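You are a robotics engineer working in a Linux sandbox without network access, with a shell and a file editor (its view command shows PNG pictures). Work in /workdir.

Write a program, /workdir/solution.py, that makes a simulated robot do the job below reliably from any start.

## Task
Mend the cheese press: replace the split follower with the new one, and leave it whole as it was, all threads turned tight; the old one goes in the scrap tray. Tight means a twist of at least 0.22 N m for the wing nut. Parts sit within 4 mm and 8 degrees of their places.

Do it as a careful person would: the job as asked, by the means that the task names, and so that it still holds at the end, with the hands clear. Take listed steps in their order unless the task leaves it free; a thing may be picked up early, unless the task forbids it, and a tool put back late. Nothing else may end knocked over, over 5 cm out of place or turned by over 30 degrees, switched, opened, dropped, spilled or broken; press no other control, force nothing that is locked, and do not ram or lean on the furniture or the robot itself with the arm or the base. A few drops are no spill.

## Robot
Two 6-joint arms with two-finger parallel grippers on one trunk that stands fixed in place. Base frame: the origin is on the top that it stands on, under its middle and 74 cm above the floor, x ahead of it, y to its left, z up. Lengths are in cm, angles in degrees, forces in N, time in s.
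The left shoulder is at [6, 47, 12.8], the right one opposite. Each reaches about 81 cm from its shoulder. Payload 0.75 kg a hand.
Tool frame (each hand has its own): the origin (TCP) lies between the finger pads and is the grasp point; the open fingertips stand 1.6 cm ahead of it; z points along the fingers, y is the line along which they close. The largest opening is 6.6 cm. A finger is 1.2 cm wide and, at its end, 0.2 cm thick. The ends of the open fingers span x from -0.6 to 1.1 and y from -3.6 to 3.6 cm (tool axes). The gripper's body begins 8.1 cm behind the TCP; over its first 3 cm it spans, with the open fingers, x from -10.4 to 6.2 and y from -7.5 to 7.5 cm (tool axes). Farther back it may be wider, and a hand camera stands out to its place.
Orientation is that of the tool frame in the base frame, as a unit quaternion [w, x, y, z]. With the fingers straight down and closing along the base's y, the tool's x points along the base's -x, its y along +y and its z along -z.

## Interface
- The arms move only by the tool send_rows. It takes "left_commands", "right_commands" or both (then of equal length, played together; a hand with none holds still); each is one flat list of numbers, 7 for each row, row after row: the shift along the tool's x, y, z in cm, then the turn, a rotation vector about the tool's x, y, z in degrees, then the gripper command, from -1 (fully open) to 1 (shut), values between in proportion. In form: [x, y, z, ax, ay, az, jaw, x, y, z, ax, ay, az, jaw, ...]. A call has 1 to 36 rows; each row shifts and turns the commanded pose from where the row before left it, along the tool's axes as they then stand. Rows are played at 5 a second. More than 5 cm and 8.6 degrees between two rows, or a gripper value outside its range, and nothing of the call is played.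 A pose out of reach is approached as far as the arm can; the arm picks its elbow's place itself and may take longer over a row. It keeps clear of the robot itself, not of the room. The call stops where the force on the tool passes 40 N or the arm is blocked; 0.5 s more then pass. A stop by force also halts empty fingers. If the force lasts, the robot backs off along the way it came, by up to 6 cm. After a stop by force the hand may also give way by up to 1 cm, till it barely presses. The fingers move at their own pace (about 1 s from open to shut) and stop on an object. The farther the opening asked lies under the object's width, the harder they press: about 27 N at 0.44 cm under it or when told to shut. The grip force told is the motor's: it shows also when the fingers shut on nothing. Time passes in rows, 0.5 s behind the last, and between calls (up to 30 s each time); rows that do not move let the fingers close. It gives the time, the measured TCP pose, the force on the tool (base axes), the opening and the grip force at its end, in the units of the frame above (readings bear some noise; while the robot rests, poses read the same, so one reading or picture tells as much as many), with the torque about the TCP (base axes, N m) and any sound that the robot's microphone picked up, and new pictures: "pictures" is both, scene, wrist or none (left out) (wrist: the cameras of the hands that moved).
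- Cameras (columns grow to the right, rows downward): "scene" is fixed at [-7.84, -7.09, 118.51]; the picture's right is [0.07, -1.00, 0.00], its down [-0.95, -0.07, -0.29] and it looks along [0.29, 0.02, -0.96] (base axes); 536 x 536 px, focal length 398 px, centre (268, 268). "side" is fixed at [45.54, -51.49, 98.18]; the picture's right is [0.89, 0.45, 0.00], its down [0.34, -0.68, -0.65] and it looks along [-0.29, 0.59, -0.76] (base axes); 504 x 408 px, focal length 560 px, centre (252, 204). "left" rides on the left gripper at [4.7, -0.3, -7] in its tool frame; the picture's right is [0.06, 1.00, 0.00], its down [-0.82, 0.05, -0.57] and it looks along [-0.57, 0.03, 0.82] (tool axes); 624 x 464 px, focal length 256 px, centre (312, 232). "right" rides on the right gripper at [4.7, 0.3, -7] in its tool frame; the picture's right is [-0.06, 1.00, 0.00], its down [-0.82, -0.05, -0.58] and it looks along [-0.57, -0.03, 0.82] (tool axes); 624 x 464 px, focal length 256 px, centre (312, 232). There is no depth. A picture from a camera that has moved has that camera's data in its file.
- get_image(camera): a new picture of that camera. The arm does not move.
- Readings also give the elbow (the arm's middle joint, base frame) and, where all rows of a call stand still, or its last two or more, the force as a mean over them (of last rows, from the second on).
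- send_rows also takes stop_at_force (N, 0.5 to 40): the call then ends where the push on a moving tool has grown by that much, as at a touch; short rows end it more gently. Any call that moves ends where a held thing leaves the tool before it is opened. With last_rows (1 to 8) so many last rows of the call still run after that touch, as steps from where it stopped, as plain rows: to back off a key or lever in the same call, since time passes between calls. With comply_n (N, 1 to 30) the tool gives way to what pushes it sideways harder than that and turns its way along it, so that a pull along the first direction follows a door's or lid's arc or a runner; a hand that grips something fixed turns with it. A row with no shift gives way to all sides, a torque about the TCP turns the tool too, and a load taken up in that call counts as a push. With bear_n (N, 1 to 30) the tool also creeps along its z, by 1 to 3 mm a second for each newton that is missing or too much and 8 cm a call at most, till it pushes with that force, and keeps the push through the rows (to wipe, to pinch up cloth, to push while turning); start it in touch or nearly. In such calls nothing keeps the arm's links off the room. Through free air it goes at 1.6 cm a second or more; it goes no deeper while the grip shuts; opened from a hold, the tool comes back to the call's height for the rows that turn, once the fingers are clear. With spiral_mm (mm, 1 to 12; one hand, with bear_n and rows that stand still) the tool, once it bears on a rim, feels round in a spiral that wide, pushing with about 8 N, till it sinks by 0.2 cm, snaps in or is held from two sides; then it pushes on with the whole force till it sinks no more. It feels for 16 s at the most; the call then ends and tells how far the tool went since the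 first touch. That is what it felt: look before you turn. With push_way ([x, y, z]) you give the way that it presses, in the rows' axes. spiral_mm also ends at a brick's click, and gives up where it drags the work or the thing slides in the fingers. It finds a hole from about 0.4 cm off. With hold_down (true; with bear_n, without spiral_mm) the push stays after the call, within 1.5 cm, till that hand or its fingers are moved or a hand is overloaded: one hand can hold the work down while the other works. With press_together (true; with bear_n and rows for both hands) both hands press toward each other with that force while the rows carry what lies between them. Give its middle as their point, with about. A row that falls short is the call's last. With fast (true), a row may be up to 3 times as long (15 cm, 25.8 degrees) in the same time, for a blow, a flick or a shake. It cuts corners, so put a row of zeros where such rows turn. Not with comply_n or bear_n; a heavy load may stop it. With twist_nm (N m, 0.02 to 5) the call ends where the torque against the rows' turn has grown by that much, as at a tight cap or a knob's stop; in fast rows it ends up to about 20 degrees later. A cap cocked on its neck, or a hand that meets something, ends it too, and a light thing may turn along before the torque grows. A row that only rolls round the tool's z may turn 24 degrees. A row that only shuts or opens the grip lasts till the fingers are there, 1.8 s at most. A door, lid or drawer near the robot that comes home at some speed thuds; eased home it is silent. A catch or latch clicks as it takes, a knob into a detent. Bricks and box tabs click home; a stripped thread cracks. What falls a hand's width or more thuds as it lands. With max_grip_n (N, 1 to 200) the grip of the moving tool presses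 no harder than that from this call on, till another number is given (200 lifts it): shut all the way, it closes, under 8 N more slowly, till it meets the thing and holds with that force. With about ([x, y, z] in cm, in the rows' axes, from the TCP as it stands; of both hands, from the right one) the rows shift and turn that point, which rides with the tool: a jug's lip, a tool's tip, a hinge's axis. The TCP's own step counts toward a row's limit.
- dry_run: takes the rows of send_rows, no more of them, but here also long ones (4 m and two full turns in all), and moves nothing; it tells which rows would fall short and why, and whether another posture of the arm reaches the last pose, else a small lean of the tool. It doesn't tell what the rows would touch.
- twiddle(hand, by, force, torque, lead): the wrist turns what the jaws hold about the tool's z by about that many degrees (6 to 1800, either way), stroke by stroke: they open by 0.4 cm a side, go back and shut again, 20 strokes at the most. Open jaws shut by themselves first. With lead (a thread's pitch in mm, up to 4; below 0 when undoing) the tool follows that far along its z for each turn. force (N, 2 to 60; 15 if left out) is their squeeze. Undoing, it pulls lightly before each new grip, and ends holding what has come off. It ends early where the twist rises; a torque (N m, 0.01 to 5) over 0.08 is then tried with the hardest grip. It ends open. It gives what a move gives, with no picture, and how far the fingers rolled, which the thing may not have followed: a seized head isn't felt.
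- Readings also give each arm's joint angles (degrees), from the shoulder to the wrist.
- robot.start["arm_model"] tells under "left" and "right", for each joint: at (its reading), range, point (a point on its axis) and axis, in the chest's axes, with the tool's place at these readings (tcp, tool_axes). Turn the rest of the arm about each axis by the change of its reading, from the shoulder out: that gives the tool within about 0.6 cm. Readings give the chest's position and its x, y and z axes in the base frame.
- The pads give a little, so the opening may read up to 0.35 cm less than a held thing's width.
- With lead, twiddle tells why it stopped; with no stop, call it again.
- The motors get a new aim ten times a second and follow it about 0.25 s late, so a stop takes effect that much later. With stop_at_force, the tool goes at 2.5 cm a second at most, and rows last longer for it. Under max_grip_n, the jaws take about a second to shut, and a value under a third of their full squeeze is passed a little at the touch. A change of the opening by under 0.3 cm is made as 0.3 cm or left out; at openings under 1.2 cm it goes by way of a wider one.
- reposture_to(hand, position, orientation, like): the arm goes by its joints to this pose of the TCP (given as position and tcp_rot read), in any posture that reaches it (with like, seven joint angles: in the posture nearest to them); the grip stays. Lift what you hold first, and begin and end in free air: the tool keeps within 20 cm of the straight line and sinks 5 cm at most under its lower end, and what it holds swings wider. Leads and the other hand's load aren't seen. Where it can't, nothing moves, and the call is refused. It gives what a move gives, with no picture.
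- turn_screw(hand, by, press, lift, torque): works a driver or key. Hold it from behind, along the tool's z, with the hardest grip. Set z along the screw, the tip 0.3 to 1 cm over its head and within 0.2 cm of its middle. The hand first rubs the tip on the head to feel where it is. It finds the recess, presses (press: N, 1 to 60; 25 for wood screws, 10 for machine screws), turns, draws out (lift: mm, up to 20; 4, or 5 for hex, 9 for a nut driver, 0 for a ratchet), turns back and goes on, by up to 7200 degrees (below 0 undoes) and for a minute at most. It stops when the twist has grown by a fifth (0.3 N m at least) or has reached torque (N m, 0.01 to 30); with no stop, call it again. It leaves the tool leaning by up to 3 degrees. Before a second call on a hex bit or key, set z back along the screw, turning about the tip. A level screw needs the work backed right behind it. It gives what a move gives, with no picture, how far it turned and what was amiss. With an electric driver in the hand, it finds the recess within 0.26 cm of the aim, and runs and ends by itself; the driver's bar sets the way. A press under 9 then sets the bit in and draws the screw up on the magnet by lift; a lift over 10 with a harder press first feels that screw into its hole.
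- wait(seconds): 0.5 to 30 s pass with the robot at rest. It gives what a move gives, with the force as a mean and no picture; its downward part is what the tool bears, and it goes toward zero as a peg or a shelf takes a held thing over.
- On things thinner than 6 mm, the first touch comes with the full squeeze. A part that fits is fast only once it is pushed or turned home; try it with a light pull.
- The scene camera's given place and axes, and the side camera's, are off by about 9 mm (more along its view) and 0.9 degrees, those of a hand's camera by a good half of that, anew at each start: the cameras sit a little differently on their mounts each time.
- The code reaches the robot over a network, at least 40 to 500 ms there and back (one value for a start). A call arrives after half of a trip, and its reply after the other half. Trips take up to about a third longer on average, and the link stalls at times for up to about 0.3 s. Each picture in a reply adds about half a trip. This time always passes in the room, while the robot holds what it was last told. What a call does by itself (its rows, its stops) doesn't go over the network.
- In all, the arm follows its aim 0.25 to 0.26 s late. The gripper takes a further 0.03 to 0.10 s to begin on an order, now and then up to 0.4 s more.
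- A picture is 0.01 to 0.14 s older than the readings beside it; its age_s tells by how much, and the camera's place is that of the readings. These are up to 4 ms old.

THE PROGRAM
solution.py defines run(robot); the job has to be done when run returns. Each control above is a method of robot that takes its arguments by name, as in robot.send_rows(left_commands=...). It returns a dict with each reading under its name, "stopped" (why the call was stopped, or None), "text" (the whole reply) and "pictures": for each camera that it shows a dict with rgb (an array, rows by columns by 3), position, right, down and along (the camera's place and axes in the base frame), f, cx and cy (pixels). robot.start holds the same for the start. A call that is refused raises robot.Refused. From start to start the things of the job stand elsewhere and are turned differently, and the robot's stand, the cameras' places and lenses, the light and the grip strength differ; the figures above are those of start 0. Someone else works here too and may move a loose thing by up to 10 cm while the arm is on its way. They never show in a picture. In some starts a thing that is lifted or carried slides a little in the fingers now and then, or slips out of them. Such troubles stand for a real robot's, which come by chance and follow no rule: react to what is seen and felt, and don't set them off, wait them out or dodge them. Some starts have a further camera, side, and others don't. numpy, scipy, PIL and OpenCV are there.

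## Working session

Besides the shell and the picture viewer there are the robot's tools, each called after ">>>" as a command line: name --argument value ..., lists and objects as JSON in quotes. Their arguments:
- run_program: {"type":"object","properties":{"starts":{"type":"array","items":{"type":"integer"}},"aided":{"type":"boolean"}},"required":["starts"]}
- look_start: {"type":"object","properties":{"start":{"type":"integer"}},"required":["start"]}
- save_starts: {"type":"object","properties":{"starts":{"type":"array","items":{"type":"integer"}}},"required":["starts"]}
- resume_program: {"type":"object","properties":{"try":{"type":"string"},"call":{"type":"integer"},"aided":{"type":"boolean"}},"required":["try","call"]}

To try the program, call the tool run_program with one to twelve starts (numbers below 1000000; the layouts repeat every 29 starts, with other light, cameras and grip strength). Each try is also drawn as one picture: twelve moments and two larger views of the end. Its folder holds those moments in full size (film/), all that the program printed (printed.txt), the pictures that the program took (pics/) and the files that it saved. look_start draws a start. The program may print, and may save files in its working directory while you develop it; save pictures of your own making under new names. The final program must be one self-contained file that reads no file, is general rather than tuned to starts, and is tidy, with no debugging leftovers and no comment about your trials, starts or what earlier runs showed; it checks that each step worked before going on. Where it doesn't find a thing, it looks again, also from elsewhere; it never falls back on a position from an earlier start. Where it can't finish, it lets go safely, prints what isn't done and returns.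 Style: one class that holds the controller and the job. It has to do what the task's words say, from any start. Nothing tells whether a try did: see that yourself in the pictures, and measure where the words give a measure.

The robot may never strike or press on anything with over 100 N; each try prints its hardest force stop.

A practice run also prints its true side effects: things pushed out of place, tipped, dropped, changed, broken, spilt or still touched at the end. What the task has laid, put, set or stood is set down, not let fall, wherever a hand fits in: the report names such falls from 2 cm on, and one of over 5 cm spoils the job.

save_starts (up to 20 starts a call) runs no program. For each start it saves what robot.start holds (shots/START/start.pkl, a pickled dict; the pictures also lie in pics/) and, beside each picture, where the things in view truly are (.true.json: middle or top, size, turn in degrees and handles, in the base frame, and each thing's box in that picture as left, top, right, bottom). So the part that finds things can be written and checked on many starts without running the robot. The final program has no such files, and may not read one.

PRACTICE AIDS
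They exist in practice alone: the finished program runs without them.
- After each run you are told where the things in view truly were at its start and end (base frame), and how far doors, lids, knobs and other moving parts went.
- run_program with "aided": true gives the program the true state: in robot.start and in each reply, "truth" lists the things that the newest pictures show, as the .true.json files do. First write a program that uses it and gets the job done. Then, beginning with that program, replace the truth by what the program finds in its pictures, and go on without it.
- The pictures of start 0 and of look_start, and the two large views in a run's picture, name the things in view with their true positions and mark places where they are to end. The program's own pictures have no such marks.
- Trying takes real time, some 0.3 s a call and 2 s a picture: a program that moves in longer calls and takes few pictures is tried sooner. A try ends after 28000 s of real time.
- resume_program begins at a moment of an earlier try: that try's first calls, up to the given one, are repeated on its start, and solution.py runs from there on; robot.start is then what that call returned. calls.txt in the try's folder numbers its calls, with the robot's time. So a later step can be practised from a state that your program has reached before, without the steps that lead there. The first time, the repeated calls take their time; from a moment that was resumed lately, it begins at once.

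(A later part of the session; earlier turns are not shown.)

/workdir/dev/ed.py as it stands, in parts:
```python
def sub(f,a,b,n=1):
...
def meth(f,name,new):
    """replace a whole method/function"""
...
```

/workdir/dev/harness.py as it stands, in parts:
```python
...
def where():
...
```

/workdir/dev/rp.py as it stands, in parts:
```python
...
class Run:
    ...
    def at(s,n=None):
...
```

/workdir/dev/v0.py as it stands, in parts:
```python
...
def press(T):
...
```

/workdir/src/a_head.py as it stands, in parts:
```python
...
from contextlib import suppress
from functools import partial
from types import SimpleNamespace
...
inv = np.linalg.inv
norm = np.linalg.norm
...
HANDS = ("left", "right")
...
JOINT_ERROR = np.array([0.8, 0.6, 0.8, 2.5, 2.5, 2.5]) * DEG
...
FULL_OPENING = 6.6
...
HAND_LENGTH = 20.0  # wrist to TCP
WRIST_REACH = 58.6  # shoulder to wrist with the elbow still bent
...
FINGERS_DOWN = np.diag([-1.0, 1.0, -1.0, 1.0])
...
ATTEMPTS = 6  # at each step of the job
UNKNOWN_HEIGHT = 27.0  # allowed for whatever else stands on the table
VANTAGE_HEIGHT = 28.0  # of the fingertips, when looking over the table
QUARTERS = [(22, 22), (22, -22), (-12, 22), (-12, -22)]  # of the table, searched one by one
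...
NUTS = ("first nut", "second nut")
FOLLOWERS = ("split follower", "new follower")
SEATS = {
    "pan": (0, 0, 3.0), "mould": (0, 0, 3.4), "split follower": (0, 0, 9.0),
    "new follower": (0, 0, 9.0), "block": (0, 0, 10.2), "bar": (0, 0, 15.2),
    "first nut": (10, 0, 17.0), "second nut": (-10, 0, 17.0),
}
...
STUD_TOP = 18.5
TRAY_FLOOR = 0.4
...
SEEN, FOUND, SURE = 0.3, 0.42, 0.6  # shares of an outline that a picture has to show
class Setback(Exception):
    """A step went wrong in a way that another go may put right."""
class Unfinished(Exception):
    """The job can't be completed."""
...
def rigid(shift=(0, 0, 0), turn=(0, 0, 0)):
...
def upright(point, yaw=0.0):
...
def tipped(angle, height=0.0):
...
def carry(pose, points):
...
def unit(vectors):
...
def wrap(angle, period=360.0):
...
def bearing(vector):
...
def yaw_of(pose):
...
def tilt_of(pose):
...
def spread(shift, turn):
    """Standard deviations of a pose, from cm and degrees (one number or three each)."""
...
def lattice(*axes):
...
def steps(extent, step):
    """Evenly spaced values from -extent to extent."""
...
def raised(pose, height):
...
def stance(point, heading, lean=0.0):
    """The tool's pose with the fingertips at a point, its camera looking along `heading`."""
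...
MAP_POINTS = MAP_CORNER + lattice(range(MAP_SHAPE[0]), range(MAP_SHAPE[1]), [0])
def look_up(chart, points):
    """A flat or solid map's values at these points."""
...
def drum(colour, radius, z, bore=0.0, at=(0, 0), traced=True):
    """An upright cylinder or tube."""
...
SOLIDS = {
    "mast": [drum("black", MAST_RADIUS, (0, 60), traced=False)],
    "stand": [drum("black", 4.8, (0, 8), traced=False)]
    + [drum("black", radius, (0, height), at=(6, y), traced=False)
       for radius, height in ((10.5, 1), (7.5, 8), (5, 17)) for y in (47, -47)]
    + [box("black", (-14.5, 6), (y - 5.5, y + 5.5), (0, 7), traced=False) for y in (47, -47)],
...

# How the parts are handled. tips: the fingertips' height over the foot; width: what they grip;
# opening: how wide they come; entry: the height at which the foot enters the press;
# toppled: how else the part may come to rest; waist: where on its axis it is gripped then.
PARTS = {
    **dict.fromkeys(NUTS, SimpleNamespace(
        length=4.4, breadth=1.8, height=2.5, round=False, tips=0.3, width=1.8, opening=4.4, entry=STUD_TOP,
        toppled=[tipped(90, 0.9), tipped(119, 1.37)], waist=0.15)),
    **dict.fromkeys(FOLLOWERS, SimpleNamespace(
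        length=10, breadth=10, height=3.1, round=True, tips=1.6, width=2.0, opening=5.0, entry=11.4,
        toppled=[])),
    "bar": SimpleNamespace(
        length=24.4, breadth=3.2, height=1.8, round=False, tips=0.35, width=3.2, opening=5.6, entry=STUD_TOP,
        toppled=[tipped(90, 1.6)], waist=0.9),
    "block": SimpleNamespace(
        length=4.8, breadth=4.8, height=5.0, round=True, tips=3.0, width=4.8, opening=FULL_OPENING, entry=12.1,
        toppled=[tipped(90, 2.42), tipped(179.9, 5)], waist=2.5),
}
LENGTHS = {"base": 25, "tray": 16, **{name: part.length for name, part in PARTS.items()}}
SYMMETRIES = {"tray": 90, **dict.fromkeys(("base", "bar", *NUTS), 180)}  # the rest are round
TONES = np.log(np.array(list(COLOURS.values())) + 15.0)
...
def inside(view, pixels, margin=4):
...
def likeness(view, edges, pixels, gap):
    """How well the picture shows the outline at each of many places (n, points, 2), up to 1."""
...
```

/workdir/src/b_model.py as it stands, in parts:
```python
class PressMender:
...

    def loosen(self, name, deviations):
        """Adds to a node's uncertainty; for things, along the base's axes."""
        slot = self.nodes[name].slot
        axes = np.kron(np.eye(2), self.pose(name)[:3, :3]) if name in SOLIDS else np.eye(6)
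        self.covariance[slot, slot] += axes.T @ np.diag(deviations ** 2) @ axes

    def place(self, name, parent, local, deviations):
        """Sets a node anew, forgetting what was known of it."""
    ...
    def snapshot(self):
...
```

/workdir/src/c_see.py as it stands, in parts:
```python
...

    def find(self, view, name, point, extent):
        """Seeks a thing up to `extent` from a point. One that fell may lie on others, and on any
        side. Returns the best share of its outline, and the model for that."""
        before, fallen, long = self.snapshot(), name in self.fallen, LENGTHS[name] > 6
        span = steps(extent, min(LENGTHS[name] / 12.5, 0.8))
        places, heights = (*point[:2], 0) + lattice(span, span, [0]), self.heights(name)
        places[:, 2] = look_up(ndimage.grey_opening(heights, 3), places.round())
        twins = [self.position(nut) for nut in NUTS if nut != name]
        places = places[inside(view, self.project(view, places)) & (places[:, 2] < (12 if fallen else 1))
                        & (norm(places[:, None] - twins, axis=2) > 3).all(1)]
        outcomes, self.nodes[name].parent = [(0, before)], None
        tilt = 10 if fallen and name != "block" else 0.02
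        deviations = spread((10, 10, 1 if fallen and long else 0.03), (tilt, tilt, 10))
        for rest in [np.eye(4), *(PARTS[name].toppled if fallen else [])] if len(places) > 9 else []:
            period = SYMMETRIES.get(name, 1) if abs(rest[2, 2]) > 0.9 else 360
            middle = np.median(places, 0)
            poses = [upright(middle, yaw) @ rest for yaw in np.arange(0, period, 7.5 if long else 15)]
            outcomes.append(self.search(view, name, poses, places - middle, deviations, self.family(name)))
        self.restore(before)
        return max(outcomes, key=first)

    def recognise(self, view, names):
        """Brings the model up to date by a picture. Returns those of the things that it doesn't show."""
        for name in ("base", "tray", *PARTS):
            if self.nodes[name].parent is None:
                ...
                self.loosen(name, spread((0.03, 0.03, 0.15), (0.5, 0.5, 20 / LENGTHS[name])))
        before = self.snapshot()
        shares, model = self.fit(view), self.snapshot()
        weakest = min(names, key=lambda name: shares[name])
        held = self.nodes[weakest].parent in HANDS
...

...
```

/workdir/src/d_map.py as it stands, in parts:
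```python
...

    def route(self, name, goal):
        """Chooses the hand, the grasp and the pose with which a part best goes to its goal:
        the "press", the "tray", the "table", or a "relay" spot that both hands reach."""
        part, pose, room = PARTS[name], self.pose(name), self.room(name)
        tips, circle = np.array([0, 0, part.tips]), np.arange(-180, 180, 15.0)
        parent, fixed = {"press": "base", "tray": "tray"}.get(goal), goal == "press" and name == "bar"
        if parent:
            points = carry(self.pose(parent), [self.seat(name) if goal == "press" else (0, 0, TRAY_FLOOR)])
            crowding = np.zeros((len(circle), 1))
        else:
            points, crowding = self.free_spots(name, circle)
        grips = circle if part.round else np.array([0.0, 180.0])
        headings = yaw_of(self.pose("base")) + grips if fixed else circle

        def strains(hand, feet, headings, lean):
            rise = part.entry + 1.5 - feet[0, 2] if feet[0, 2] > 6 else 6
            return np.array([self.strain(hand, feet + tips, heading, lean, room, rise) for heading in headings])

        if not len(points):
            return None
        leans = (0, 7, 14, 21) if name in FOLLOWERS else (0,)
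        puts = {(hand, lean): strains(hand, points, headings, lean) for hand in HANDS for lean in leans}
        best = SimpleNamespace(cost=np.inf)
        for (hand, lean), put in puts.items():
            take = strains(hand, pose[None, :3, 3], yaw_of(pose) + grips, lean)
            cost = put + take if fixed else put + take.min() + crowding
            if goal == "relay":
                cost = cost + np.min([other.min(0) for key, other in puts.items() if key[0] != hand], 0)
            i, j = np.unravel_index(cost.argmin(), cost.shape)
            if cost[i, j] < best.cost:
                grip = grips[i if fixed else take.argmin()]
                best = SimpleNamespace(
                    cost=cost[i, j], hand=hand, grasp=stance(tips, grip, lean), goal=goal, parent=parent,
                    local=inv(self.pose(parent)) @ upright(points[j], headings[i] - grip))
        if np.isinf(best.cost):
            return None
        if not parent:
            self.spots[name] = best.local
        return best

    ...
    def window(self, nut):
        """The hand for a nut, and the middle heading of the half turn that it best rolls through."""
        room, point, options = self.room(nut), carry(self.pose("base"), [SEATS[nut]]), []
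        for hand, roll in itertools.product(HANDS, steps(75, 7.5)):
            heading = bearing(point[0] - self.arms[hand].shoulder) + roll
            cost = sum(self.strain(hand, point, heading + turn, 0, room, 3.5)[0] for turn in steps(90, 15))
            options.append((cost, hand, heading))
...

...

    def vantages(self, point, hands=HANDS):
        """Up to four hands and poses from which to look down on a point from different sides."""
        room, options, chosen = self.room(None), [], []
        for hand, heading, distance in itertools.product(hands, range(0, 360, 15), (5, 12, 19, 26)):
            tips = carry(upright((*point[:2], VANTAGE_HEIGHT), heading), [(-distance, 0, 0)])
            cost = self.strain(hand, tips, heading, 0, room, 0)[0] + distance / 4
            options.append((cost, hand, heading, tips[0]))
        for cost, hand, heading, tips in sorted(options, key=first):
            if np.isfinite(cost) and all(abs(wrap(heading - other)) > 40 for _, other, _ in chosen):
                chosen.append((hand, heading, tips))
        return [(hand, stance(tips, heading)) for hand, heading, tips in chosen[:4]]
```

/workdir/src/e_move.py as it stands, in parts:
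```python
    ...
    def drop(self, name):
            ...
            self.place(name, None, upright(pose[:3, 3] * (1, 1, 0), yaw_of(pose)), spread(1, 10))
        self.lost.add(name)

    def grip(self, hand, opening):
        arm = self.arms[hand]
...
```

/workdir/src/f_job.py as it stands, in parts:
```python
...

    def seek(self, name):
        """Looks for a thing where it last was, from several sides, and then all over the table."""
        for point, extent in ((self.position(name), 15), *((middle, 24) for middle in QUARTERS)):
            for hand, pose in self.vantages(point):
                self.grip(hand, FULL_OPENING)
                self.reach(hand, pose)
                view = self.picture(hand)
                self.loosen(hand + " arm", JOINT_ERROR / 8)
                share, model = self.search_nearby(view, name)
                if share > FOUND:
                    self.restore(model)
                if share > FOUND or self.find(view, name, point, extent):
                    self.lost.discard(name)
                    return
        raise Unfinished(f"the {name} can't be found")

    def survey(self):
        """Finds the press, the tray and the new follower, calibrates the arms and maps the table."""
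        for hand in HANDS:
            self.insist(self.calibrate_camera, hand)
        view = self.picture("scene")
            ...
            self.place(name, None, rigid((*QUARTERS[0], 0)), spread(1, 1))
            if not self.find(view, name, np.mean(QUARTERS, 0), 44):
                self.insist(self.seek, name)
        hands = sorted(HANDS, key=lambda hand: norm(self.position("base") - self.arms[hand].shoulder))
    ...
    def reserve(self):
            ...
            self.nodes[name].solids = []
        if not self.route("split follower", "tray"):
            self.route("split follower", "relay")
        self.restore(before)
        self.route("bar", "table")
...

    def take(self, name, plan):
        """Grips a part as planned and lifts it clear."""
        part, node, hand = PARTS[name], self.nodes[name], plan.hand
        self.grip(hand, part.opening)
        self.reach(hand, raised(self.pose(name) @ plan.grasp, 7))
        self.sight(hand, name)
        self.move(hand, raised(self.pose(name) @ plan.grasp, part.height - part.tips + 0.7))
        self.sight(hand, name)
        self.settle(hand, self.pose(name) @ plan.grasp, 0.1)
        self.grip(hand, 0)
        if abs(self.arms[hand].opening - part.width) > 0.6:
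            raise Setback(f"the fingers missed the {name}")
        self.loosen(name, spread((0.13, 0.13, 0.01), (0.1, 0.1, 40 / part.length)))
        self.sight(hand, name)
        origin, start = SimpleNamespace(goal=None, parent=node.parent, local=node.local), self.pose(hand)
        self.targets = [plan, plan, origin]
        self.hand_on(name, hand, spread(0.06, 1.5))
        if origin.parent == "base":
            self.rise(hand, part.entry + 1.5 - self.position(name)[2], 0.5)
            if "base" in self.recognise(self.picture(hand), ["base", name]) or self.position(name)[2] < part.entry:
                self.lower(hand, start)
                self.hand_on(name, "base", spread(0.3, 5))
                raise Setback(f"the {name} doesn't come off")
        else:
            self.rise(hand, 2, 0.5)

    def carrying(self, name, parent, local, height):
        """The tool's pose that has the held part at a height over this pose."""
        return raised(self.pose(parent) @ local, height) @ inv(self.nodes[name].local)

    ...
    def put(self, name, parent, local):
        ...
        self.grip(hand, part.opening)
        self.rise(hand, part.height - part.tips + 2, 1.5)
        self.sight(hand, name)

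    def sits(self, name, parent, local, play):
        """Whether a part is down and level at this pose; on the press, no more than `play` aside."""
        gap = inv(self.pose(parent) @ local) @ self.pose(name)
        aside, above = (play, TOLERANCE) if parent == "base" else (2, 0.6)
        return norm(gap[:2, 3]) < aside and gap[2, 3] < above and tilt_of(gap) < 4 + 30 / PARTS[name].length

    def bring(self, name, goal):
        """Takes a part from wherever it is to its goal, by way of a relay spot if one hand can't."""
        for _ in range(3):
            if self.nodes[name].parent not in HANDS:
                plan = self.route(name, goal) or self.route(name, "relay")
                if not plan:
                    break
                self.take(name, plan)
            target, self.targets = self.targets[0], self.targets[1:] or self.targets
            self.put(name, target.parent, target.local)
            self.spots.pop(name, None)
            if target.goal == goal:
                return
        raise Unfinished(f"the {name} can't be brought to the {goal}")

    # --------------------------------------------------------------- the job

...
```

```bash
cd /workdir/src; cat > /tmp/e1.py <<'EOF'
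from ed import *
# ---- head
sub('a_head.py','from functools import partial','from functools import lru_cache, partial')
sub('a_head.py','''VANTAGE_HEIGHT = 28.0''','''CIRCLE = range(0, 360, 15)  # the headings considered
LEANS = (0, 7, 14, 21, -14)  # of the hand, to reach farther or nearer
SWING = 31.0  # how far the hand leans to each side to right a toppled part
VANTAGE_HEIGHT = 28.0''')
sub('a_head.py','''    "stand": [drum("black", 4.8, (0, 8), traced=False)]
    + [drum("black", radius, (0, height), at=(6, y), traced=False)
       for radius, height in ((10.5, 1), (7.5, 8), (5, 17)) for y in (47, -47)]''','''    "stand": [drum("black", 4.8, (0, 8), traced=False)]  # with the gap that a hand keeps from the shoulders
    + [drum("black", radius, (0, height), at=(6, y), traced=False)
       for radius, height in ((10.3, 8), (7.3, 16)) for y in (47, -47)]''')
s=open('a_head.py').read();a=s.index('# How the parts are handled.');b=s.index('LENGTHS = ')
open('a_head.py','w').write(s[:a]+'''# How the parts are handled. tips: the fingertips' height over the foot; width: what they grip;
# opening: how wide they come; entry: the height at which the foot enters the press.
# After a fall, a part may lie in one of the toppled poses, and is then gripped at its waist;
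# tilts tells how far it may lean across and along its length.
PARTS = {
    **dict.fromkeys(NUTS, SimpleNamespace(
        length=4.4, breadth=1.8, height=2.5, round=False, tips=0.3, width=1.8, opening=5.0, entry=STUD_TOP,
        tilts=(10, 10), toppled=[tipped(90, 0.9), tipped(119, 1.37)], waist=0.0)),
    **dict.fromkeys(FOLLOWERS, SimpleNamespace(
        length=10, breadth=10, height=3.1, round=True, tips=1.6, width=2.0, opening=5.0, entry=11.4,
        tilts=(10, 10), toppled=[])),
    "bar": SimpleNamespace(
        length=24.4, breadth=3.2, height=1.8, round=False, tips=0.35, width=3.2, opening=5.6, entry=STUD_TOP,
        tilts=(0.02, 6), toppled=[]),
    "block": SimpleNamespace(
        length=4.8, breadth=4.8, height=5.0, round=True, tips=3.0, width=4.8, opening=FULL_OPENING, entry=12.1,
        tilts=(0.02, 0.02), toppled=[tipped(90, 2.42), tipped(179.5, 5)], waist=2.5),
}
'''+s[b:])
# ---- model
meth('b_model.py','loosen','''
    def loosen(self, name, deviations):
        """Adds to a node's uncertainty; for things, along their length, across it and upward."""
        slot, pose = self.nodes[name].slot, self.pose(name) if name in SOLIDS else np.eye(4)
        axes = np.kron(np.eye(2), (upright((0, 0, 0), -yaw_of(pose)) @ pose)[:3, :3])
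        self.covariance[slot, slot] += axes.T @ np.diag(deviations ** 2) @ axes
''')
# ---- see
meth('c_see.py','find','''
    def find(self, view, name, point, extent):
        """Seeks a thing up to `extent` from a point. One that fell may lie on others, and on any
        side. Returns the best share of its outline, and the model for that."""
        before, long, yaw = self.snapshot(), LENGTHS[name] > 6, yaw_of(self.pose(name))
        rests, ceiling, deviations = [np.eye(4)], 1, spread((10, 10, 0.01), (0.02, 0.02, 10))
        if name in self.fallen:
            rests, ceiling = rests + PARTS[name].toppled, 1 if name == "bar" else 12
            deviations = spread((10, 10, 1 if long else 0.03), (*PARTS[name].tilts, 10))
        span = steps(extent, min(LENGTHS[name] / 12.5, 0.8))
        places = (*point[:2], 0) + lattice(span, span, [0])
        places[:, 2] = look_up(ndimage.grey_opening(self.heights(name), 3), places.round())
        twins = [self.position(nut) for nut in NUTS if nut != name]
        places = places[inside(view, self.project(view, places)) & (places[:, 2] < ceiling)
                        & ((norm(places[:, None] - twins, axis=2) > 3).all(1) | (name not in NUTS))]
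        outcomes, self.nodes[name].parent = [(0, before)], None
        for rest in rests if len(places) > 9 else []:
            period = SYMMETRIES.get(name, 0) if abs(rest[2, 2]) > 0.9 else 360
            middle = np.median(places, 0)
            poses = [upright(middle, yaw + turn) @ rest for turn in steps(period / 2, 7.5 if long else 15)]
            outcomes.append(self.search(view, name, poses, places - middle, deviations, self.family(name)))
        self.restore(before)
        return max(outcomes, key=first)
''')
sub('c_see.py','''        before = self.snapshot()
        shares, model = self.fit(view), self.snapshot()
''','''        if self.held(self.hand):  # a load may nudge what lies loose in the press
            for name in ("mould", "new follower"):
                self.loosen(name, spread((0.06, 0.06, 0.001), 0.001))
        before = self.snapshot()
        shares, model = self.fit(view), self.snapshot()
''')
# ---- map
meth('d_map.py','strain','''
    def strain(self, hand, pose, room, rise, shifts=((0, 0, 0),)):
        """How awkward it is to work with the tool in this pose and `rise` above it, for each shift."""
        poses = np.tile(pose, (len(shifts), 1, 1))
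        poses[:, :3, 3] += shifts
        wrists = carry(pose, (0, 0, -HAND_LENGTH)) + shifts - self.arms[hand].shoulder
        gap, reach = self.clearance(hand, poses, room), norm(wrists + (0, 0, rise), axis=1)
        azimuth, lean = bearing(wrists.T), tilt_of(pose @ FINGERS_DOWN)
        roll = abs(wrap(yaw_of(pose @ FINGERS_DOWN) - azimuth)) + lean
        slack = np.min([(WRIST_REACH - reach) / 3, (167 - roll) / 10, (160 - abs(azimuth)) / 15, gap - 0.3], 0)
        cost = (np.maximum(abs(reach - 36) - 13, 0) ** 2 / 25 + np.maximum(5 - gap, 0) ** 3 / 2
                + (roll / 100) ** 4 + (azimuth / 140) ** 4 + lean / 3 + 8 * np.maximum(1 - slack, 0) ** 2)
        return np.where(slack > 0, cost, np.inf)

    def toppled(self, name):
        return tilt_of(self.pose(name)) > 50

    def holds(self, name, toppled):
        """The ways to hold a part: the hand, its heading to the part, and its lean as it grips and as
        it lets go. The swing from one lean to the other tips a toppled part onto its next side; where
        there is no room to swing, the part is first moved to where there is."""
        if toppled:
            tilt = tilt_of(self.pose(name))
            swing = min(SWING, (tilt - 90) / 2) if tilt > 105 else SWING
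            ways = [(heading, lean if heading >= 180 else -lean)
                    for heading in (CIRCLE if tilt > 160 else (0, 180)) for lean in (swing, 0)]
        else:
            ways = itertools.product(CIRCLE if PARTS[name].round else (0, 180), LEANS)
        return [SimpleNamespace(hand=hand, heading=heading, lean=lean, release=-lean if toppled else lean,
                                leans=(SWING, -SWING) if toppled else (lean,), cost=40 * (toppled and not lean))
                for heading, lean in ways for hand in HANDS]

    def grasp(self, name, hold):
        """The tool's pose for gripping a part where it now is."""
        part, pose = PARTS[name], self.pose(name)
        if self.toppled(name):
            waist = carry(pose, (0, 0, part.waist))
            return stance(waist, bearing(pose[:3, 2]) + hold.heading, hold.lean) @ rigid((0, 0, 0.6))
        return pose @ stance((0, 0, part.tips), hold.heading, hold.lean)

    def tipping(self, name, hold):
        """How a part will stand on its spot as the hand lets go."""
        part = PARTS[name]
        pose = stance((0, 0, 0), hold.heading, hold.release) @ inv(self.grasp(name, hold)) @ self.pose(name)
        pose[:3, 3] = 0, 0, part.breadth / 2 * norm(pose[:2, 2]) + part.height * max(-pose[2, 2], 0)
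        return pose
''')
meth('d_map.py','route','''
    def route(self, name, goal):
        """Chooses how to hold a part and where to put it, for its goal: the "press", the "tray" or
        the "table". If no hold serves all the way, chooses a spot on the table to go on from."""
        part, room, toppled = PARTS[name], self.room(name), self.toppled(name)
        home, seat = ("tray", (0, 0, TRAY_FLOOR)) if goal == "tray" else ("base", self.seat(name))
        spots, crowding = self.free_spots(name)
        points = {home: carry(self.pose(home), [seat]), None: spots}
        yaws = {home: [yaw_of(self.pose(home))] if name == "bar" else CIRCLE, None: CIRCLE}
        rises = defaultdict(lambda: 6, base=part.entry + 1.5 - SEATS[name][2])

        @lru_cache(None)
        def strain(parent, hand, heading, lean):
            return self.strain(hand, stance((0, 0, part.tips), heading, lean), room, rises[parent], points[parent])

        def strains(parent, hold):
            return np.array([sum(strain(parent, hold.hand, (yaw + hold.heading) % 360, lean) for lean in hold.leans)
                             for yaw in yaws[parent]])

        def choose(parent, extra):
            best, least = None, np.inf
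            for hold in self.holds(name, toppled):
                take = self.strain(hold.hand, self.grasp(name, hold), room, rises[self.nodes[name].parent])
                costs = hold.cost + take + strains(parent, hold) + extra
                if costs.min(initial=np.inf) < least:
                    least, (i, j) = costs.min(), np.unravel_index(costs.argmin(), costs.shape)
                    local = inv(self.pose(parent)) @ upright(points[parent][j], yaws[parent][i])
                    final = parent is not None or goal == "table" and not toppled
                    best = SimpleNamespace(hold=hold, parent=parent, local=local, final=final)
            return best

        plan = None if toppled or goal == "table" else choose(home, 0)
        if not plan:
            onward = np.min([strains(None, hold) + strains(home, hold).min() for hold in self.holds(name, False)], 0)
            plan = choose(None, crowding + onward / 2)
            if plan:
                self.spots[name] = plan.local
        return plan
''')
meth('d_map.py','free_spots','''
    def free_spots(self, name):
        """Points on the table, and how crowded the part would lie there at each heading."""
        free = self.table & (self.heights(name) < 0.3)
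        for other, pose in self.spots.items():
            if other != name:
                extent = np.array([PARTS[other].length, PARTS[other].breadth]) / 2
                free &= (abs(carry(inv(pose), MAP_POINTS)[:, :2]) > extent).any(1).reshape(free.shape)
        margins = ndimage.distance_transform_edt(free)
        points = MAP_POINTS[(margins.ravel() > 3) & (MAP_POINTS.sum(1) % 2 == 0)]
        rims = [carry(upright((0, 0, 0), yaw), self.footprint(name)) for yaw in CIRCLE]
        margin = np.array([look_up(margins, points[:, None] + rim).min(1) for rim in rims])
        cost = np.maximum(5.5 - margin, 0) ** 2 * 0.7 + norm(points - self.position("base"), axis=1) / 15
        return points, np.where(margin > 1.5, cost, np.inf)
''')
sub('d_map.py','''        room, point, options = self.room(nut), carry(self.pose("base"), [SEATS[nut]]), []
        for hand, roll in itertools.product(HANDS, steps(75, 7.5)):
            heading = bearing(point[0] - self.arms[hand].shoulder) + roll
            cost = sum(self.strain(hand, point, heading + turn, 0, room, 3.5)[0] for turn in steps(90, 15))''','''        room, point, options = self.room(nut), carry(self.pose("base"), SEATS[nut]), []
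        for hand, roll in itertools.product(HANDS, steps(75, 7.5)):
            heading = bearing(point - self.arms[hand].shoulder) + roll
            cost = sum(self.strain(hand, stance(point, heading + turn), room, 3.5)[0] for turn in steps(90, 15))''')
meth('d_map.py','vantages','''
    def vantages(self, point, hands=HANDS):
        """Up to four hands and poses from which to look down on a point from different sides."""
        room, options, chosen = self.room(None), [], {}
        for hand, heading, distance in itertools.product(hands, CIRCLE, (5, 12, 19, 26)):
            pose = upright((*point[:2], VANTAGE_HEIGHT), heading) @ stance((-distance, 0, 0), 0)
            options.append((self.strain(hand, pose, room, 0)[0] + distance / 4, hand, heading, pose))
        for cost, hand, heading, pose in sorted(options, key=first):
            if np.isfinite(cost) and all(abs(wrap(heading - other)) > 40 for other in chosen):
                chosen[heading] = hand, pose
        return list(chosen.values())[:4]
''')
# ---- move
sub('e_move.py','''        self.lost.add(name)
''','''        self.lost.add(name)
        self.fallen.add(name)
''')
# ---- job
meth('f_job.py','seek','''
    def seek(self, name):
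        """Looks for a thing where it last was, from several sides, then all over the table, and
        at last where it was again, content with a poorer likeness."""
        here, enough = self.position(name), SURE if name in self.fallen else FOUND
        areas = [(here, 15, enough), *((middle, 24, enough) for middle in QUARTERS), (here, 15, FOUND)]
        for point, extent, needed in areas:
            for hand, pose in self.vantages(point):
                self.grip(hand, FULL_OPENING)
                self.reach(hand, pose)
                view = self.picture(hand)
                self.loosen(hand + " arm", JOINT_ERROR / 8)
                (near, stayed), (far, moved) = self.search_nearby(view, name), self.find(view, name, point, extent)
                surplus, model = max((near - FOUND, stayed), (far - max(needed, FOUND + 0.1 * (near > FOUND)), moved), key=first)
                if surplus > 0:
                    self.restore(model)
                    self.lost.discard(name)
                    return
        raise Unfinished(f"the {name} can't be found")
''')
sub('f_job.py','''            if not self.find(view, name, np.mean(QUARTERS, 0), 44):
                self.insist(self.seek, name)''','''            share, model = self.find(view, name, np.mean(QUARTERS, 0), 44)
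            if share > FOUND:
                self.restore(model)
            else:
                self.insist(self.seek, name)''')
sub('f_job.py','''        if not self.route("split follower", "tray"):
            self.route("split follower", "relay")
''','''        self.route("split follower", "tray")
''')
EOF
PYTHONPATH=../dev python3 /tmp/e1.py; python3 --version
```

```text
Python 3.13.15
```

```bash
cd /workdir/src; cat > /tmp/e2.py <<'EOF'
from ed import *
meth('f_job.py','seek','''
    def spot(self, view, name, point, extent, enough):
        """Finds a lost thing in a picture, where it was or else near a point. Returns whether it did."""
        astray = name in self.fallen and self.nodes[name].parent is None
        near, stayed = (0, None) if astray else self.search_nearby(view, name)
        far, moved = self.find(view, name, point, extent)
        stays = near > max(FOUND, far - 0.15)
        if stays or far > enough:
            self.restore(stayed if stays else moved)
            self.lost.discard(name)
        return stays or far > enough

    def seek(self, name):
        """Looks for a thing where it last was, from several sides, then all over the table, and
        at last where it was again, content with a poorer likeness."""
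        here, enough = self.position(name), SURE if name in self.fallen else FOUND
        for point, *terms in ((here, 15, enough), *((middle, 24, enough) for middle in QUARTERS), (here, 15, FOUND)):
            for hand, pose in self.vantages(point):
                self.grip(hand, FULL_OPENING)
                self.reach(hand, pose)
                self.loosen(hand + " arm", JOINT_ERROR / 8)
                if self.spot(self.picture(hand), name, point, *terms):
                    return
        raise Unfinished(f"the {name} can't be found")
''')
meth('f_job.py','take','''
    def take(self, name, plan):
        """Grips a part as planned and lifts it clear."""
        part, node, hand, grasp = PARTS[name], self.nodes[name], plan.hold.hand, partial(self.grasp, name, plan.hold)
        self.grip(hand, part.opening)
        self.reach(hand, raised(grasp(), 7))
        self.sight(hand, name)
        self.move(hand, raised(grasp(), part.height - part.tips + 0.7 + self.toppled(name)))
        self.sight(hand, name)
        self.settle(hand, grasp(), 0.1)
        self.grip(hand, 0)
        if abs(self.arms[hand].opening - part.width) > 0.6:
            raise Setback(f"the fingers missed the {name}")
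        self.loosen(name, spread((0.12, 0.15, 0.01), (0.1, 0.1, 40 / part.length)))
        self.sight(hand, name)
        plan.local = plan.local @ self.tipping(name, plan.hold)
        origin, start = SimpleNamespace(final=False, parent=node.parent, local=node.local), self.pose(hand)
        self.targets = [plan, plan, origin]
        self.fallen.discard(name)
        self.hand_on(name, hand, spread(0.06, 1.5))
        if origin.parent == "base":
            self.rise(hand, part.entry + 1.5 - self.position(name)[2], 0.5)
            if "base" in self.recognise(self.picture(hand), ["base", name]) or self.position(name)[2] < part.entry:
                self.lower(hand, start)
                self.hand_on(name, "base", spread(0.3, 5))
                raise Setback(f"the {name} doesn't come off")
        else:
            self.rise(hand, 2, 0.5)
''')
sub('f_job.py','''        self.rise(hand, part.height - part.tips + 2, 1.5)
        self.sight(hand, name)
''','''        self.rise(hand, part.height - part.tips + 2, 1.5)
        if tilt_of(local) > 5:  # it tips over from there
            self.drop(name)
            self.seek(name)
        else:
            self.sight(hand, name)
''')
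meth('f_job.py','bring','''
    def bring(self, name, goal):
        """Takes a part from wherever it is to its goal, in as many stages as that needs."""
        for _ in range(ATTEMPTS):
            if self.nodes[name].parent not in HANDS:
                plan = self.route(name, goal)
                if not plan:
                    break
                self.take(name, plan)
            target, self.targets = self.targets[0], self.targets[1:] or self.targets
            self.put(name, target.parent, target.local)
            self.spots.pop(name, None)
            if target.final:
                return
        raise Unfinished(f"the {name} can't be brought to the {goal}")
''')
EOF
PYTHONPATH=../dev python3 /tmp/e2.py; cd ../dev; cat > pl.py <<'EOF'
"""offline planning test: whole sequence on logged layouts"""
from rp import *
import multiprocessing as mp,os
cv2.setNumThreads(1)
MOVE=float(os.environ.get('M',0))
exec(os.environ.get('X',''))
by={}
for d in sorted(glob.glob('/workdir/runs/01[2-9]*')):
    if glob.glob(d+'/log.pkl'): by[int(d.split('start')[-1])%29]=d.split('/')[-1]
def one(k):
    R=Run(by[k]);n=[s[0] for s in R.snaps if 'straddle' in s[2]]
    if not n: return '%d none'%k
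    J,_=R.at(n[0]);J.spots={};rng=np.random.default_rng(k+int(os.environ.get('S',0)));t0=time.time();J.reserve();out=[]
    for nut in NUTS:
        h,m=J.window(nut);out.append('%s%d'%(h[0],wrap(m-bearing(J.position(nut)-J.arms[h].shoulder))))
    for name,goal in [*[(x,'table') for x in (*NUTS,'bar','block')],('split follower','tray'),*[(x,'press') for x in ('new follower','block','bar',*NUTS)]]:
        s=name[:3]
        if J.nodes[name].parent is None and MOVE:
            free=J.table&(J.heights(name)<.3);mg=ndimage.distance_transform_edt(free)
            for _ in range(50):
                p=rigid(np.r_[unit(rng.normal(size=2))*rng.uniform(.4,1)*MOVE,0])@J.pose(name)@upright((0,0,0),rng.uniform(-25,25))
                if look_up(mg,carry(p,J.footprint(name))).min()>1: J.nodes[name].local=p;break
        for _ in range(4):
            if J.nodes[name].parent is None: J.nodes[name].local=J.pose(name)@upright((*rng.normal(size=2)*.4,0),rng.normal()*2)
            p=J.route(name,goal)
            if not p: out.append(s+' NOPLAN');return '%2d '%k+' '.join(out)
            room=J.room(name);a=J.strain(p.hold.hand,J.grasp(name,p.hold),room,4)[0]
            J.place(name,p.parent,p.local@J.tipping(name,p.hold),spread(.1,.1));b=J.strain(p.hold.hand,J.grasp(name,p.hold),room,4)[0]
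            s+=':%s%s%.0f/%.0f'%(p.hold.hand[0],'L%d,'%p.hold.lean if p.hold.lean else '',a,b)
            if p.parent is None: s+='m%.0f'%look_up(ndimage.distance_transform_edt(J.table&(J.heights(name)<.3)),carry(J.pose(name),J.footprint(name))).min()
            if p.final: break
        else: s+=' LOOP'
        out.append(s)
    return '%2d '%k+' '.join(out)+' %.0fs'%(time.time()-t0)
if __name__=='__main__':
    ks=[int(a) for a in sys.argv[1:]] or sorted(by)
    with mp.Pool(2) as p: print(*p.map(one,ks),sep='\n')
EOF
export OMP_NUM_THREADS=1; time python3 pl.py
```

```text
 0 l0 l52 fir:l1/0m6 sec:l3/0m4 bar:l0/0m4 blo:l0/2m4 spl:l1/0m4:r1/0 new:lL7,4/3 blo:l3/0 bar:l0/0 fir:l0/0 sec:l0/0 23s
 1 l0 l0 fir:l0/0m7 sec:l4/0m6 bar:l0/0m5 blo:l0/0m5 spl:rL21,16/7 new:rL21,7/17 blo:l1/0 bar:l1/0 fir:l0/0 sec:l0/3 17s
 2 l0 r0 fir:l0/0m8 sec:r1/0m5 bar:l0/0m5 blo:l0/0m6 spl:rL7,6/2 new:rL7,2/6 blo:l0/0 bar:l0/0 fir:l0/0 sec:r0/1 17s
 3 l0 l0 fir:lL-14,5/5m5 sec:l0/0m4 bar:l0/0m5 blo:l0/1m5 spl:l1/0m5:r0/0 new:r0/0m5:lL21,11/10 blo:l2/0 bar:l0/0 fir:lL-14,5/5 sec:l0/0 28s
 4 l0 r0 fir:l1/0m6 sec:r0/0m5 bar:r0/0m5 blo:r0/0m6 spl:lL7,7/2 new:lL7,10/7 blo:r0/0 bar:r0/0 fir:l0/1 sec:r0/0 22s
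 5 r0 r0 fir:r2/0m6 sec:r0/0m15 bar:r0/0m6 blo:r0/0m6 spl:lL21,16/7 new:lL21,18/16 blo:r0/0 bar:r0/0 fir:r1/2 sec:r0/0 23s
 6 l0 l0 fir:l0/0m5 sec:l0/0m8 bar:l0/0m5 blo:l0/0m5 spl:l1/2m4:r0/0 new:r0/1m4:l2/0 blo:l0/0 bar:l0/0 fir:l0/0 sec:l0/0 27s
 7 l0 l0 fir:l0/0m6 sec:l0/0m5 bar:l0/0m5 blo:l0/0m5 spl:l1/0m4:rL7,5/3 new:lL7,5/3 blo:l1/0 bar:l0/0 fir:l0/0 sec:l0/0 25s
 8 l0 l14 fir:l1/0m3 sec:l0/1m3 bar:l0/0m4 blo:l0/2m4 spl:l1/0m3:rL14,7/5 new:l1/0 blo:l2/0 bar:l1/0 fir:l0/0 sec:l2/0 24s
 9 l0 l0 fir:l0/0m6 sec:l4/0m6 bar:l0/0m5 blo:l0/0m5 spl:rL21,12/7 new:rL21,7/12 blo:l0/0 bar:l0/0 fir:l0/0 sec:l0/4 17s
10 r-75 r7 fir:r3/0m8 sec:r5/0m6 bar:r7/0m5 blo:r2/0m6 spl:r2/2m2:lL21,22/7 new:l1/18m2:r26/5 blo:r0/2 bar:r0/7 fir:r0/2 sec:r0/5 31s
11 l0 l0 fir:lL-14,5/5m5 sec:l0/1m3 bar:l0/0m4 blo:l0/1m3 spl:l1/0m3:r4/0 new:l1/1 blo:l1/0 bar:l0/0 fir:lL-14,6/5 sec:l1/0 22s
12 l0 r0 fir:l1/0m6 sec:r0/0m6 bar:r0/0m5 blo:r0/0m6 spl:lL7,7/2 new:lL7,3/7 blo:r0/0 bar:r0/0 fir:l0/1 sec:r0/0 24s
13 l0 l0 fir:l1/0m8 sec:l0/1m6 bar:l0/0m5 blo:l0/1m4 spl:l1/1m5:r3/0 new:l1/2 blo:l1/0 bar:l0/0 fir:l0/0 sec:l1/0 27s
14 l0 r0 fir:l2/0m6 sec:r0/0m5 bar:r0/0m5 blo:r0/0m6 spl:lL14,8/5 new:lL14,5/8 blo:r0/0 bar:r0/0 fir:l1/2 sec:r0/0 20s
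15 l67 l0 fir:l1/0m6 sec:l0/1m4 bar:l0/0m4 blo:l0/1m5 spl:l1/0m5:r0/0 new:r0/0m5:lL21,9/10 blo:l3/0 bar:l0/0 fir:l0/0 sec:l1/0 24s
16 l0 l0 fir:l0/0m5 sec:l0/0m5 bar:l0/0m5 blo:l0/0m6 spl:l1/1m6:r0/0 new:r0/0m4:lL14,8/6 blo:l0/0 bar:l0/0 fir:l0/0 sec:l0/0 33s
17 l0 r0 fir:l0/0m9 sec:r2/0m5 bar:l0/0m5 blo:l0/0m6 spl:rL14,10/5 new:rL14,5/10 blo:l0/0 bar:l0/0 fir:l0/0 sec:r0/2 17s
18 l0 l0 fir:l0/0m5 sec:l0/0m7 bar:l0/0m5 blo:l0/1m5 spl:l2/1m3:r0/0 new:lL14,6/6 blo:l1/0 bar:l0/0 fir:l0/0 sec:l0/0 24s
19 l0 l0 fir:lL-14,5/5m5 sec:l0/1m5 bar:l0/0m5 blo:l0/1m5 spl:l1/2m2:r1/0 new:l3/0 blo:l1/0 bar:l0/0 fir:lL-14,5/5 sec:l1/0 23s
20 l7 l0 fir:l2/0m6 sec:l0/0m6 bar:l0/0m5 blo:l0/0m5 spl:l1/1m5:r0/0 new:lL21,15/8 blo:l1/0 bar:l0/0 fir:l0/2 sec:l0/0 23s
21 l75 l0 fir:l2/0m6 sec:l0/1m5 bar:l0/0m4 blo:l0/0m5 spl:l1/0m4:rL7,4/3 new:lL14,6/5 blo:l0/0 bar:l0/0 fir:l0/1 sec:l3/0 28s
22 l0 l52 fir:l0/0m6 sec:l3/0m4 bar:l0/2m3 blo:l0/2m5 spl:lL7,3/5m3:r0/0 new:l0/0 blo:l2/0 bar:l3/0 fir:l0/0 sec:l0/0 23s
23 l7 l67 fir:lL-14,5/5m6 sec:l7/1m5 bar:l0/0m5 blo:l0/1m5 spl:l1/0m4:rL14,7/5 new:l1/1 blo:l1/0 bar:l0/0 fir:l0/9 sec:l1/0 24s
24 l22 l0 fir:lL-14,5/5m5 sec:l0/0m4 bar:l0/0m4 blo:l0/2m6 spl:l1/0m4:r1/0 new:lL14,7/5 blo:l3/0 bar:l0/0 fir:lL-14,5/5 sec:l0/0 25s
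25 l0 l0 fir:l0/0m6 sec:l1/0m5 bar:l0/0m6 blo:l0/0m4 spl:l1/2m4:r0/0 new:r0/0m2:lL21,17/9 blo:l1/0 bar:l0/0 fir:l1/0 sec:l0/1 29s
26 l0 r0 fir:l2/0m6 sec:r0/0m7 bar:r1/0m5 blo:r0/0m6 spl:lL7,6/2 new:lL7,3/5 blo:r0/0 bar:r0/1 fir:l0/2 sec:r0/0 23s
27 l0 r0 fir:l0/0m6 sec:r2/0m6 bar:l0/0m6 blo:l0/0m6 spl:rL14,8/5 new:rL14,5/9 blo:l0/0 bar:l0/0 fir:l0/0 sec:r0/2 15s
28 l0 l0 fir:l0/0m5 sec:l0/0m7 bar:l0/0m5 blo:l0/0m5 spl:l1/2m5:r0/0 new:r0/1m4:lL7,4/3 blo:l0/0 bar:l0/0 fir:l0/0 sec:l0/0 25s
real	6m11.681s
user	10m58.487s
sys	0m16.656s
```

```bash
cd /workdir/dev; cat > /tmp/q.py <<'EOF'
from pl import *
old={};exec(''.join(open(f).read() for f in sorted(glob.glob('/workdir/src_bak_016/[a-z]_*.py'))),old)
for k in (0,3,10,11,15,19,21,22,23,24):
    R=Run(by[k]);n=[s[0] for s in R.snaps if 'straddle' in s[2]];J,_=R.at(n[0])
    O=old['PressMender'](SimpleNamespace(start=R.start));O.restore([s for s in R.snaps if s[0]==n[0]][0][3]);O.table,O.clutter=J.table,J.clutter
    O.nodes['stand'].solids=old['SOLIDS']['stand']
    for nut in NUTS:
        h,m=J.window(nut);ho,mo=O.window(nut);p=J.position(nut);az=bearing(p-J.arms[h].shoulder);room=J.room(nut)
        print(k,R.name,nut[:3],h,round(wrap(m-az)),'old',ho,round(wrap(mo-az)),'r %.1f'%norm((p-J.arms[h].shoulder)[:2]),'gaps',np.array([J.clearance(h,stance(p,az+r)[None],room)[0] for r in range(-165,166,30)]).round(1))
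J.clutter[:]=0
for n in list(SEATS)+['base','tray']: J.nodes[n].solids=[]
room=J.room(None);sh=J.arms['left'].shoulder
for lean in (0,14,21,-14):
    print(lean,[(roll,float(min(r for r in np.arange(8,40,.5) if J.clearance('left',(upright((*sh[:2],0),-30)@stance((r,0,.5),roll,lean))[None],room)[0]>.3))) for roll in range(0,181,30)])
EOF
export OMP_NUM_THREADS=1; PYTHONPATH=. python3 /tmp/q.py
```

```text
Traceback (most recent call last):
  File "/tmp/q.py", line 1, in <module>
    from pl import *
  File "/workdir/dev/pl.py", line 2, in <module>
    from rp import *
  File "/workdir/dev/rp.py", line 3, in <module>
    from lv import grid,zoom
  File "/workdir/dev/lv.py", line 1, in <module>
    import sys,glob,pickle,numpy as np,cv2
ModuleNotFoundError: No module named 'cv2'
```

```bash
cd /workdir/dev; echo $PYTHONPATH; export OMP_NUM_THREADS=1; cp /tmp/q.py q.py; python3 q.py
```

```text
0 017_start29 fir left 0 old left 0 r 25.1 gaps [7.6 7.6 7.8 7.7 7.6 7.7 7.6 7.6 7.8 7.7 7.6 7.6]
0 017_start29 sec left 53 old left 53 r 31.2 gaps [6.2 5.9 5.  2.8 3.  4.9 6.1 6.1 7.6 7.7 7.9 7.1]
3 015_start32 fir left 0 old left 0 r 17.6 gaps [0.9 1.  1.2 1.5 1.7 1.8 1.8 1.6 1.4 1.2 1.  0.9]
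3 015_start32 sec left 0 old left 0 r 35.5 gaps [7.9 7.6 7.6 7.7 7.6 7.6 7.9 7.7 7.6 7.7 7.6 7.6]
10 015_start39 fir right -75 old right -75 r 36.6 gaps [3.  4.3 4.5 3.1 2.9 3.2 0.5 0.2 0.  0.  2.5 3. ]
10 015_start39 sec right 7 old right 7 r 17.9 gaps [2.1 2.2 2.4 2.6 2.8 2.9 3.  2.9 2.8 2.6 2.4 2.2]
11 017_start40 fir left 0 old left 0 r 17.4 gaps [0.7 0.9 1.1 1.3 1.5 1.6 1.6 1.5 1.3 1.1 0.9 0.7]
11 017_start40 sec left 0 old left 0 r 35.7 gaps [7.9 7.6 7.6 7.7 7.6 7.6 7.8 7.7 7.6 7.7 7.6 7.7]
15 017_start44 fir left 68 old left 68 r 21.5 gaps [4.6 5.2 4.6 3.  1.8 4.1 4.2 5.1 5.4 5.4 5.2 5.1]
15 017_start44 sec left 0 old left 0 r 32.1 gaps [7.7 7.9 7.6 7.6 7.6 7.6 7.7 7.8 7.7 7.6 7.7 7.6]
19 012_start48 fir left 0 old left 0 r 18.1 gaps [1.6 1.7 1.9 2.1 2.3 2.4 2.4 2.3 2.1 1.9 1.7 1.6]
19 012_start48 sec left 0 old left 0 r 35.5 gaps [7.8 7.7 7.6 7.7 7.6 7.6 7.9 7.7 7.6 7.6 7.6 7.6]
21 013_start50 fir left 75 old left 75 r 23.0 gaps [2.6 3.3 2.  2.9 0.  0.8 1.9 3.5 2.7 4.9 4.3 5. ]
21 013_start50 sec left 0 old left 0 r 31.3 gaps [7.6 8.  7.7 7.6 7.7 7.6 7.7 7.9 7.7 7.6 7.7 7.6]
22 016_start51 fir left 0 old left 0 r 19.7 gaps [5.7 5.7 5.8 6.  6.2 6.3 6.4 6.4 6.2 6.1 5.9 5.7]
22 016_start51 sec left 53 old left 53 r 26.3 gaps [5.2 4.9 2.1 1.8 3.3 4.7 5.3 5.4 7.3 7.1 7.  5.1]
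23 016_start52 fir left 7 old left 7 r 17.7 gaps [1.6 1.6 1.8 2.  2.2 2.4 2.4 2.4 2.2 2.  1.8 1.6]
23 016_start52 sec left 68 old left 68 r 34.6 gaps [7.1 4.4 5.1 4.3 2.2 1.5 4.4 4.  4.9 4.9 6.8 6.6]
24 017_start53 fir left 22 old left 22 r 15.4 gaps [0.9 0.9 1.  1.2 1.4 1.6 1.7 1.7 1.6 1.4 1.2 1. ]
24 017_start53 sec left 0 old left 0 r 34.3 gaps [7.7 7.6 7.8 7.6 7.6 7.9 7.7 7.6 7.7 7.6 7.6 7.9]
0 [(0, 14.0), (30, 15.0), (60, 18.0), (90, 18.0), (120, 18.5), (150, 17.0), (180, 18.5)]
14 [(0, 18.0), (30, 17.5), (60, 19.5), (90, 17.0), (120, 14.5), (150, 15.5), (180, 16.0)]
21 [(0, 19.0), (30, 18.5), (60, 19.5), (90, 17.0), (120, 13.5), (150, 15.0), (180, 14.0)]
-14 [(0, 11.5), (30, 11.0), (60, 14.0), (90, 16.5), (120, 19.5), (150, 22.0), (180, 24.0)]
```

```bash
cd /workdir/dev; python3 - <<'EOF'
import cv2,glob,numpy as np
ims=[]
for k in (3,11,24,10,1,5,2,14):
    im=cv2.imread(glob.glob(f'/workdir/shots/{k}/pics/*scene.png')[0]);im=cv2.resize(im,(380,380));cv2.putText(im,str(k),(5,20),0,.7,(0,255,0),2);ims.append(im)
cv2.imwrite('/tmp/a.png',np.vstack([np.hstack(ims[:4]),np.hstack(ims[4:])]))
EOF
```

```text
(no output)
```

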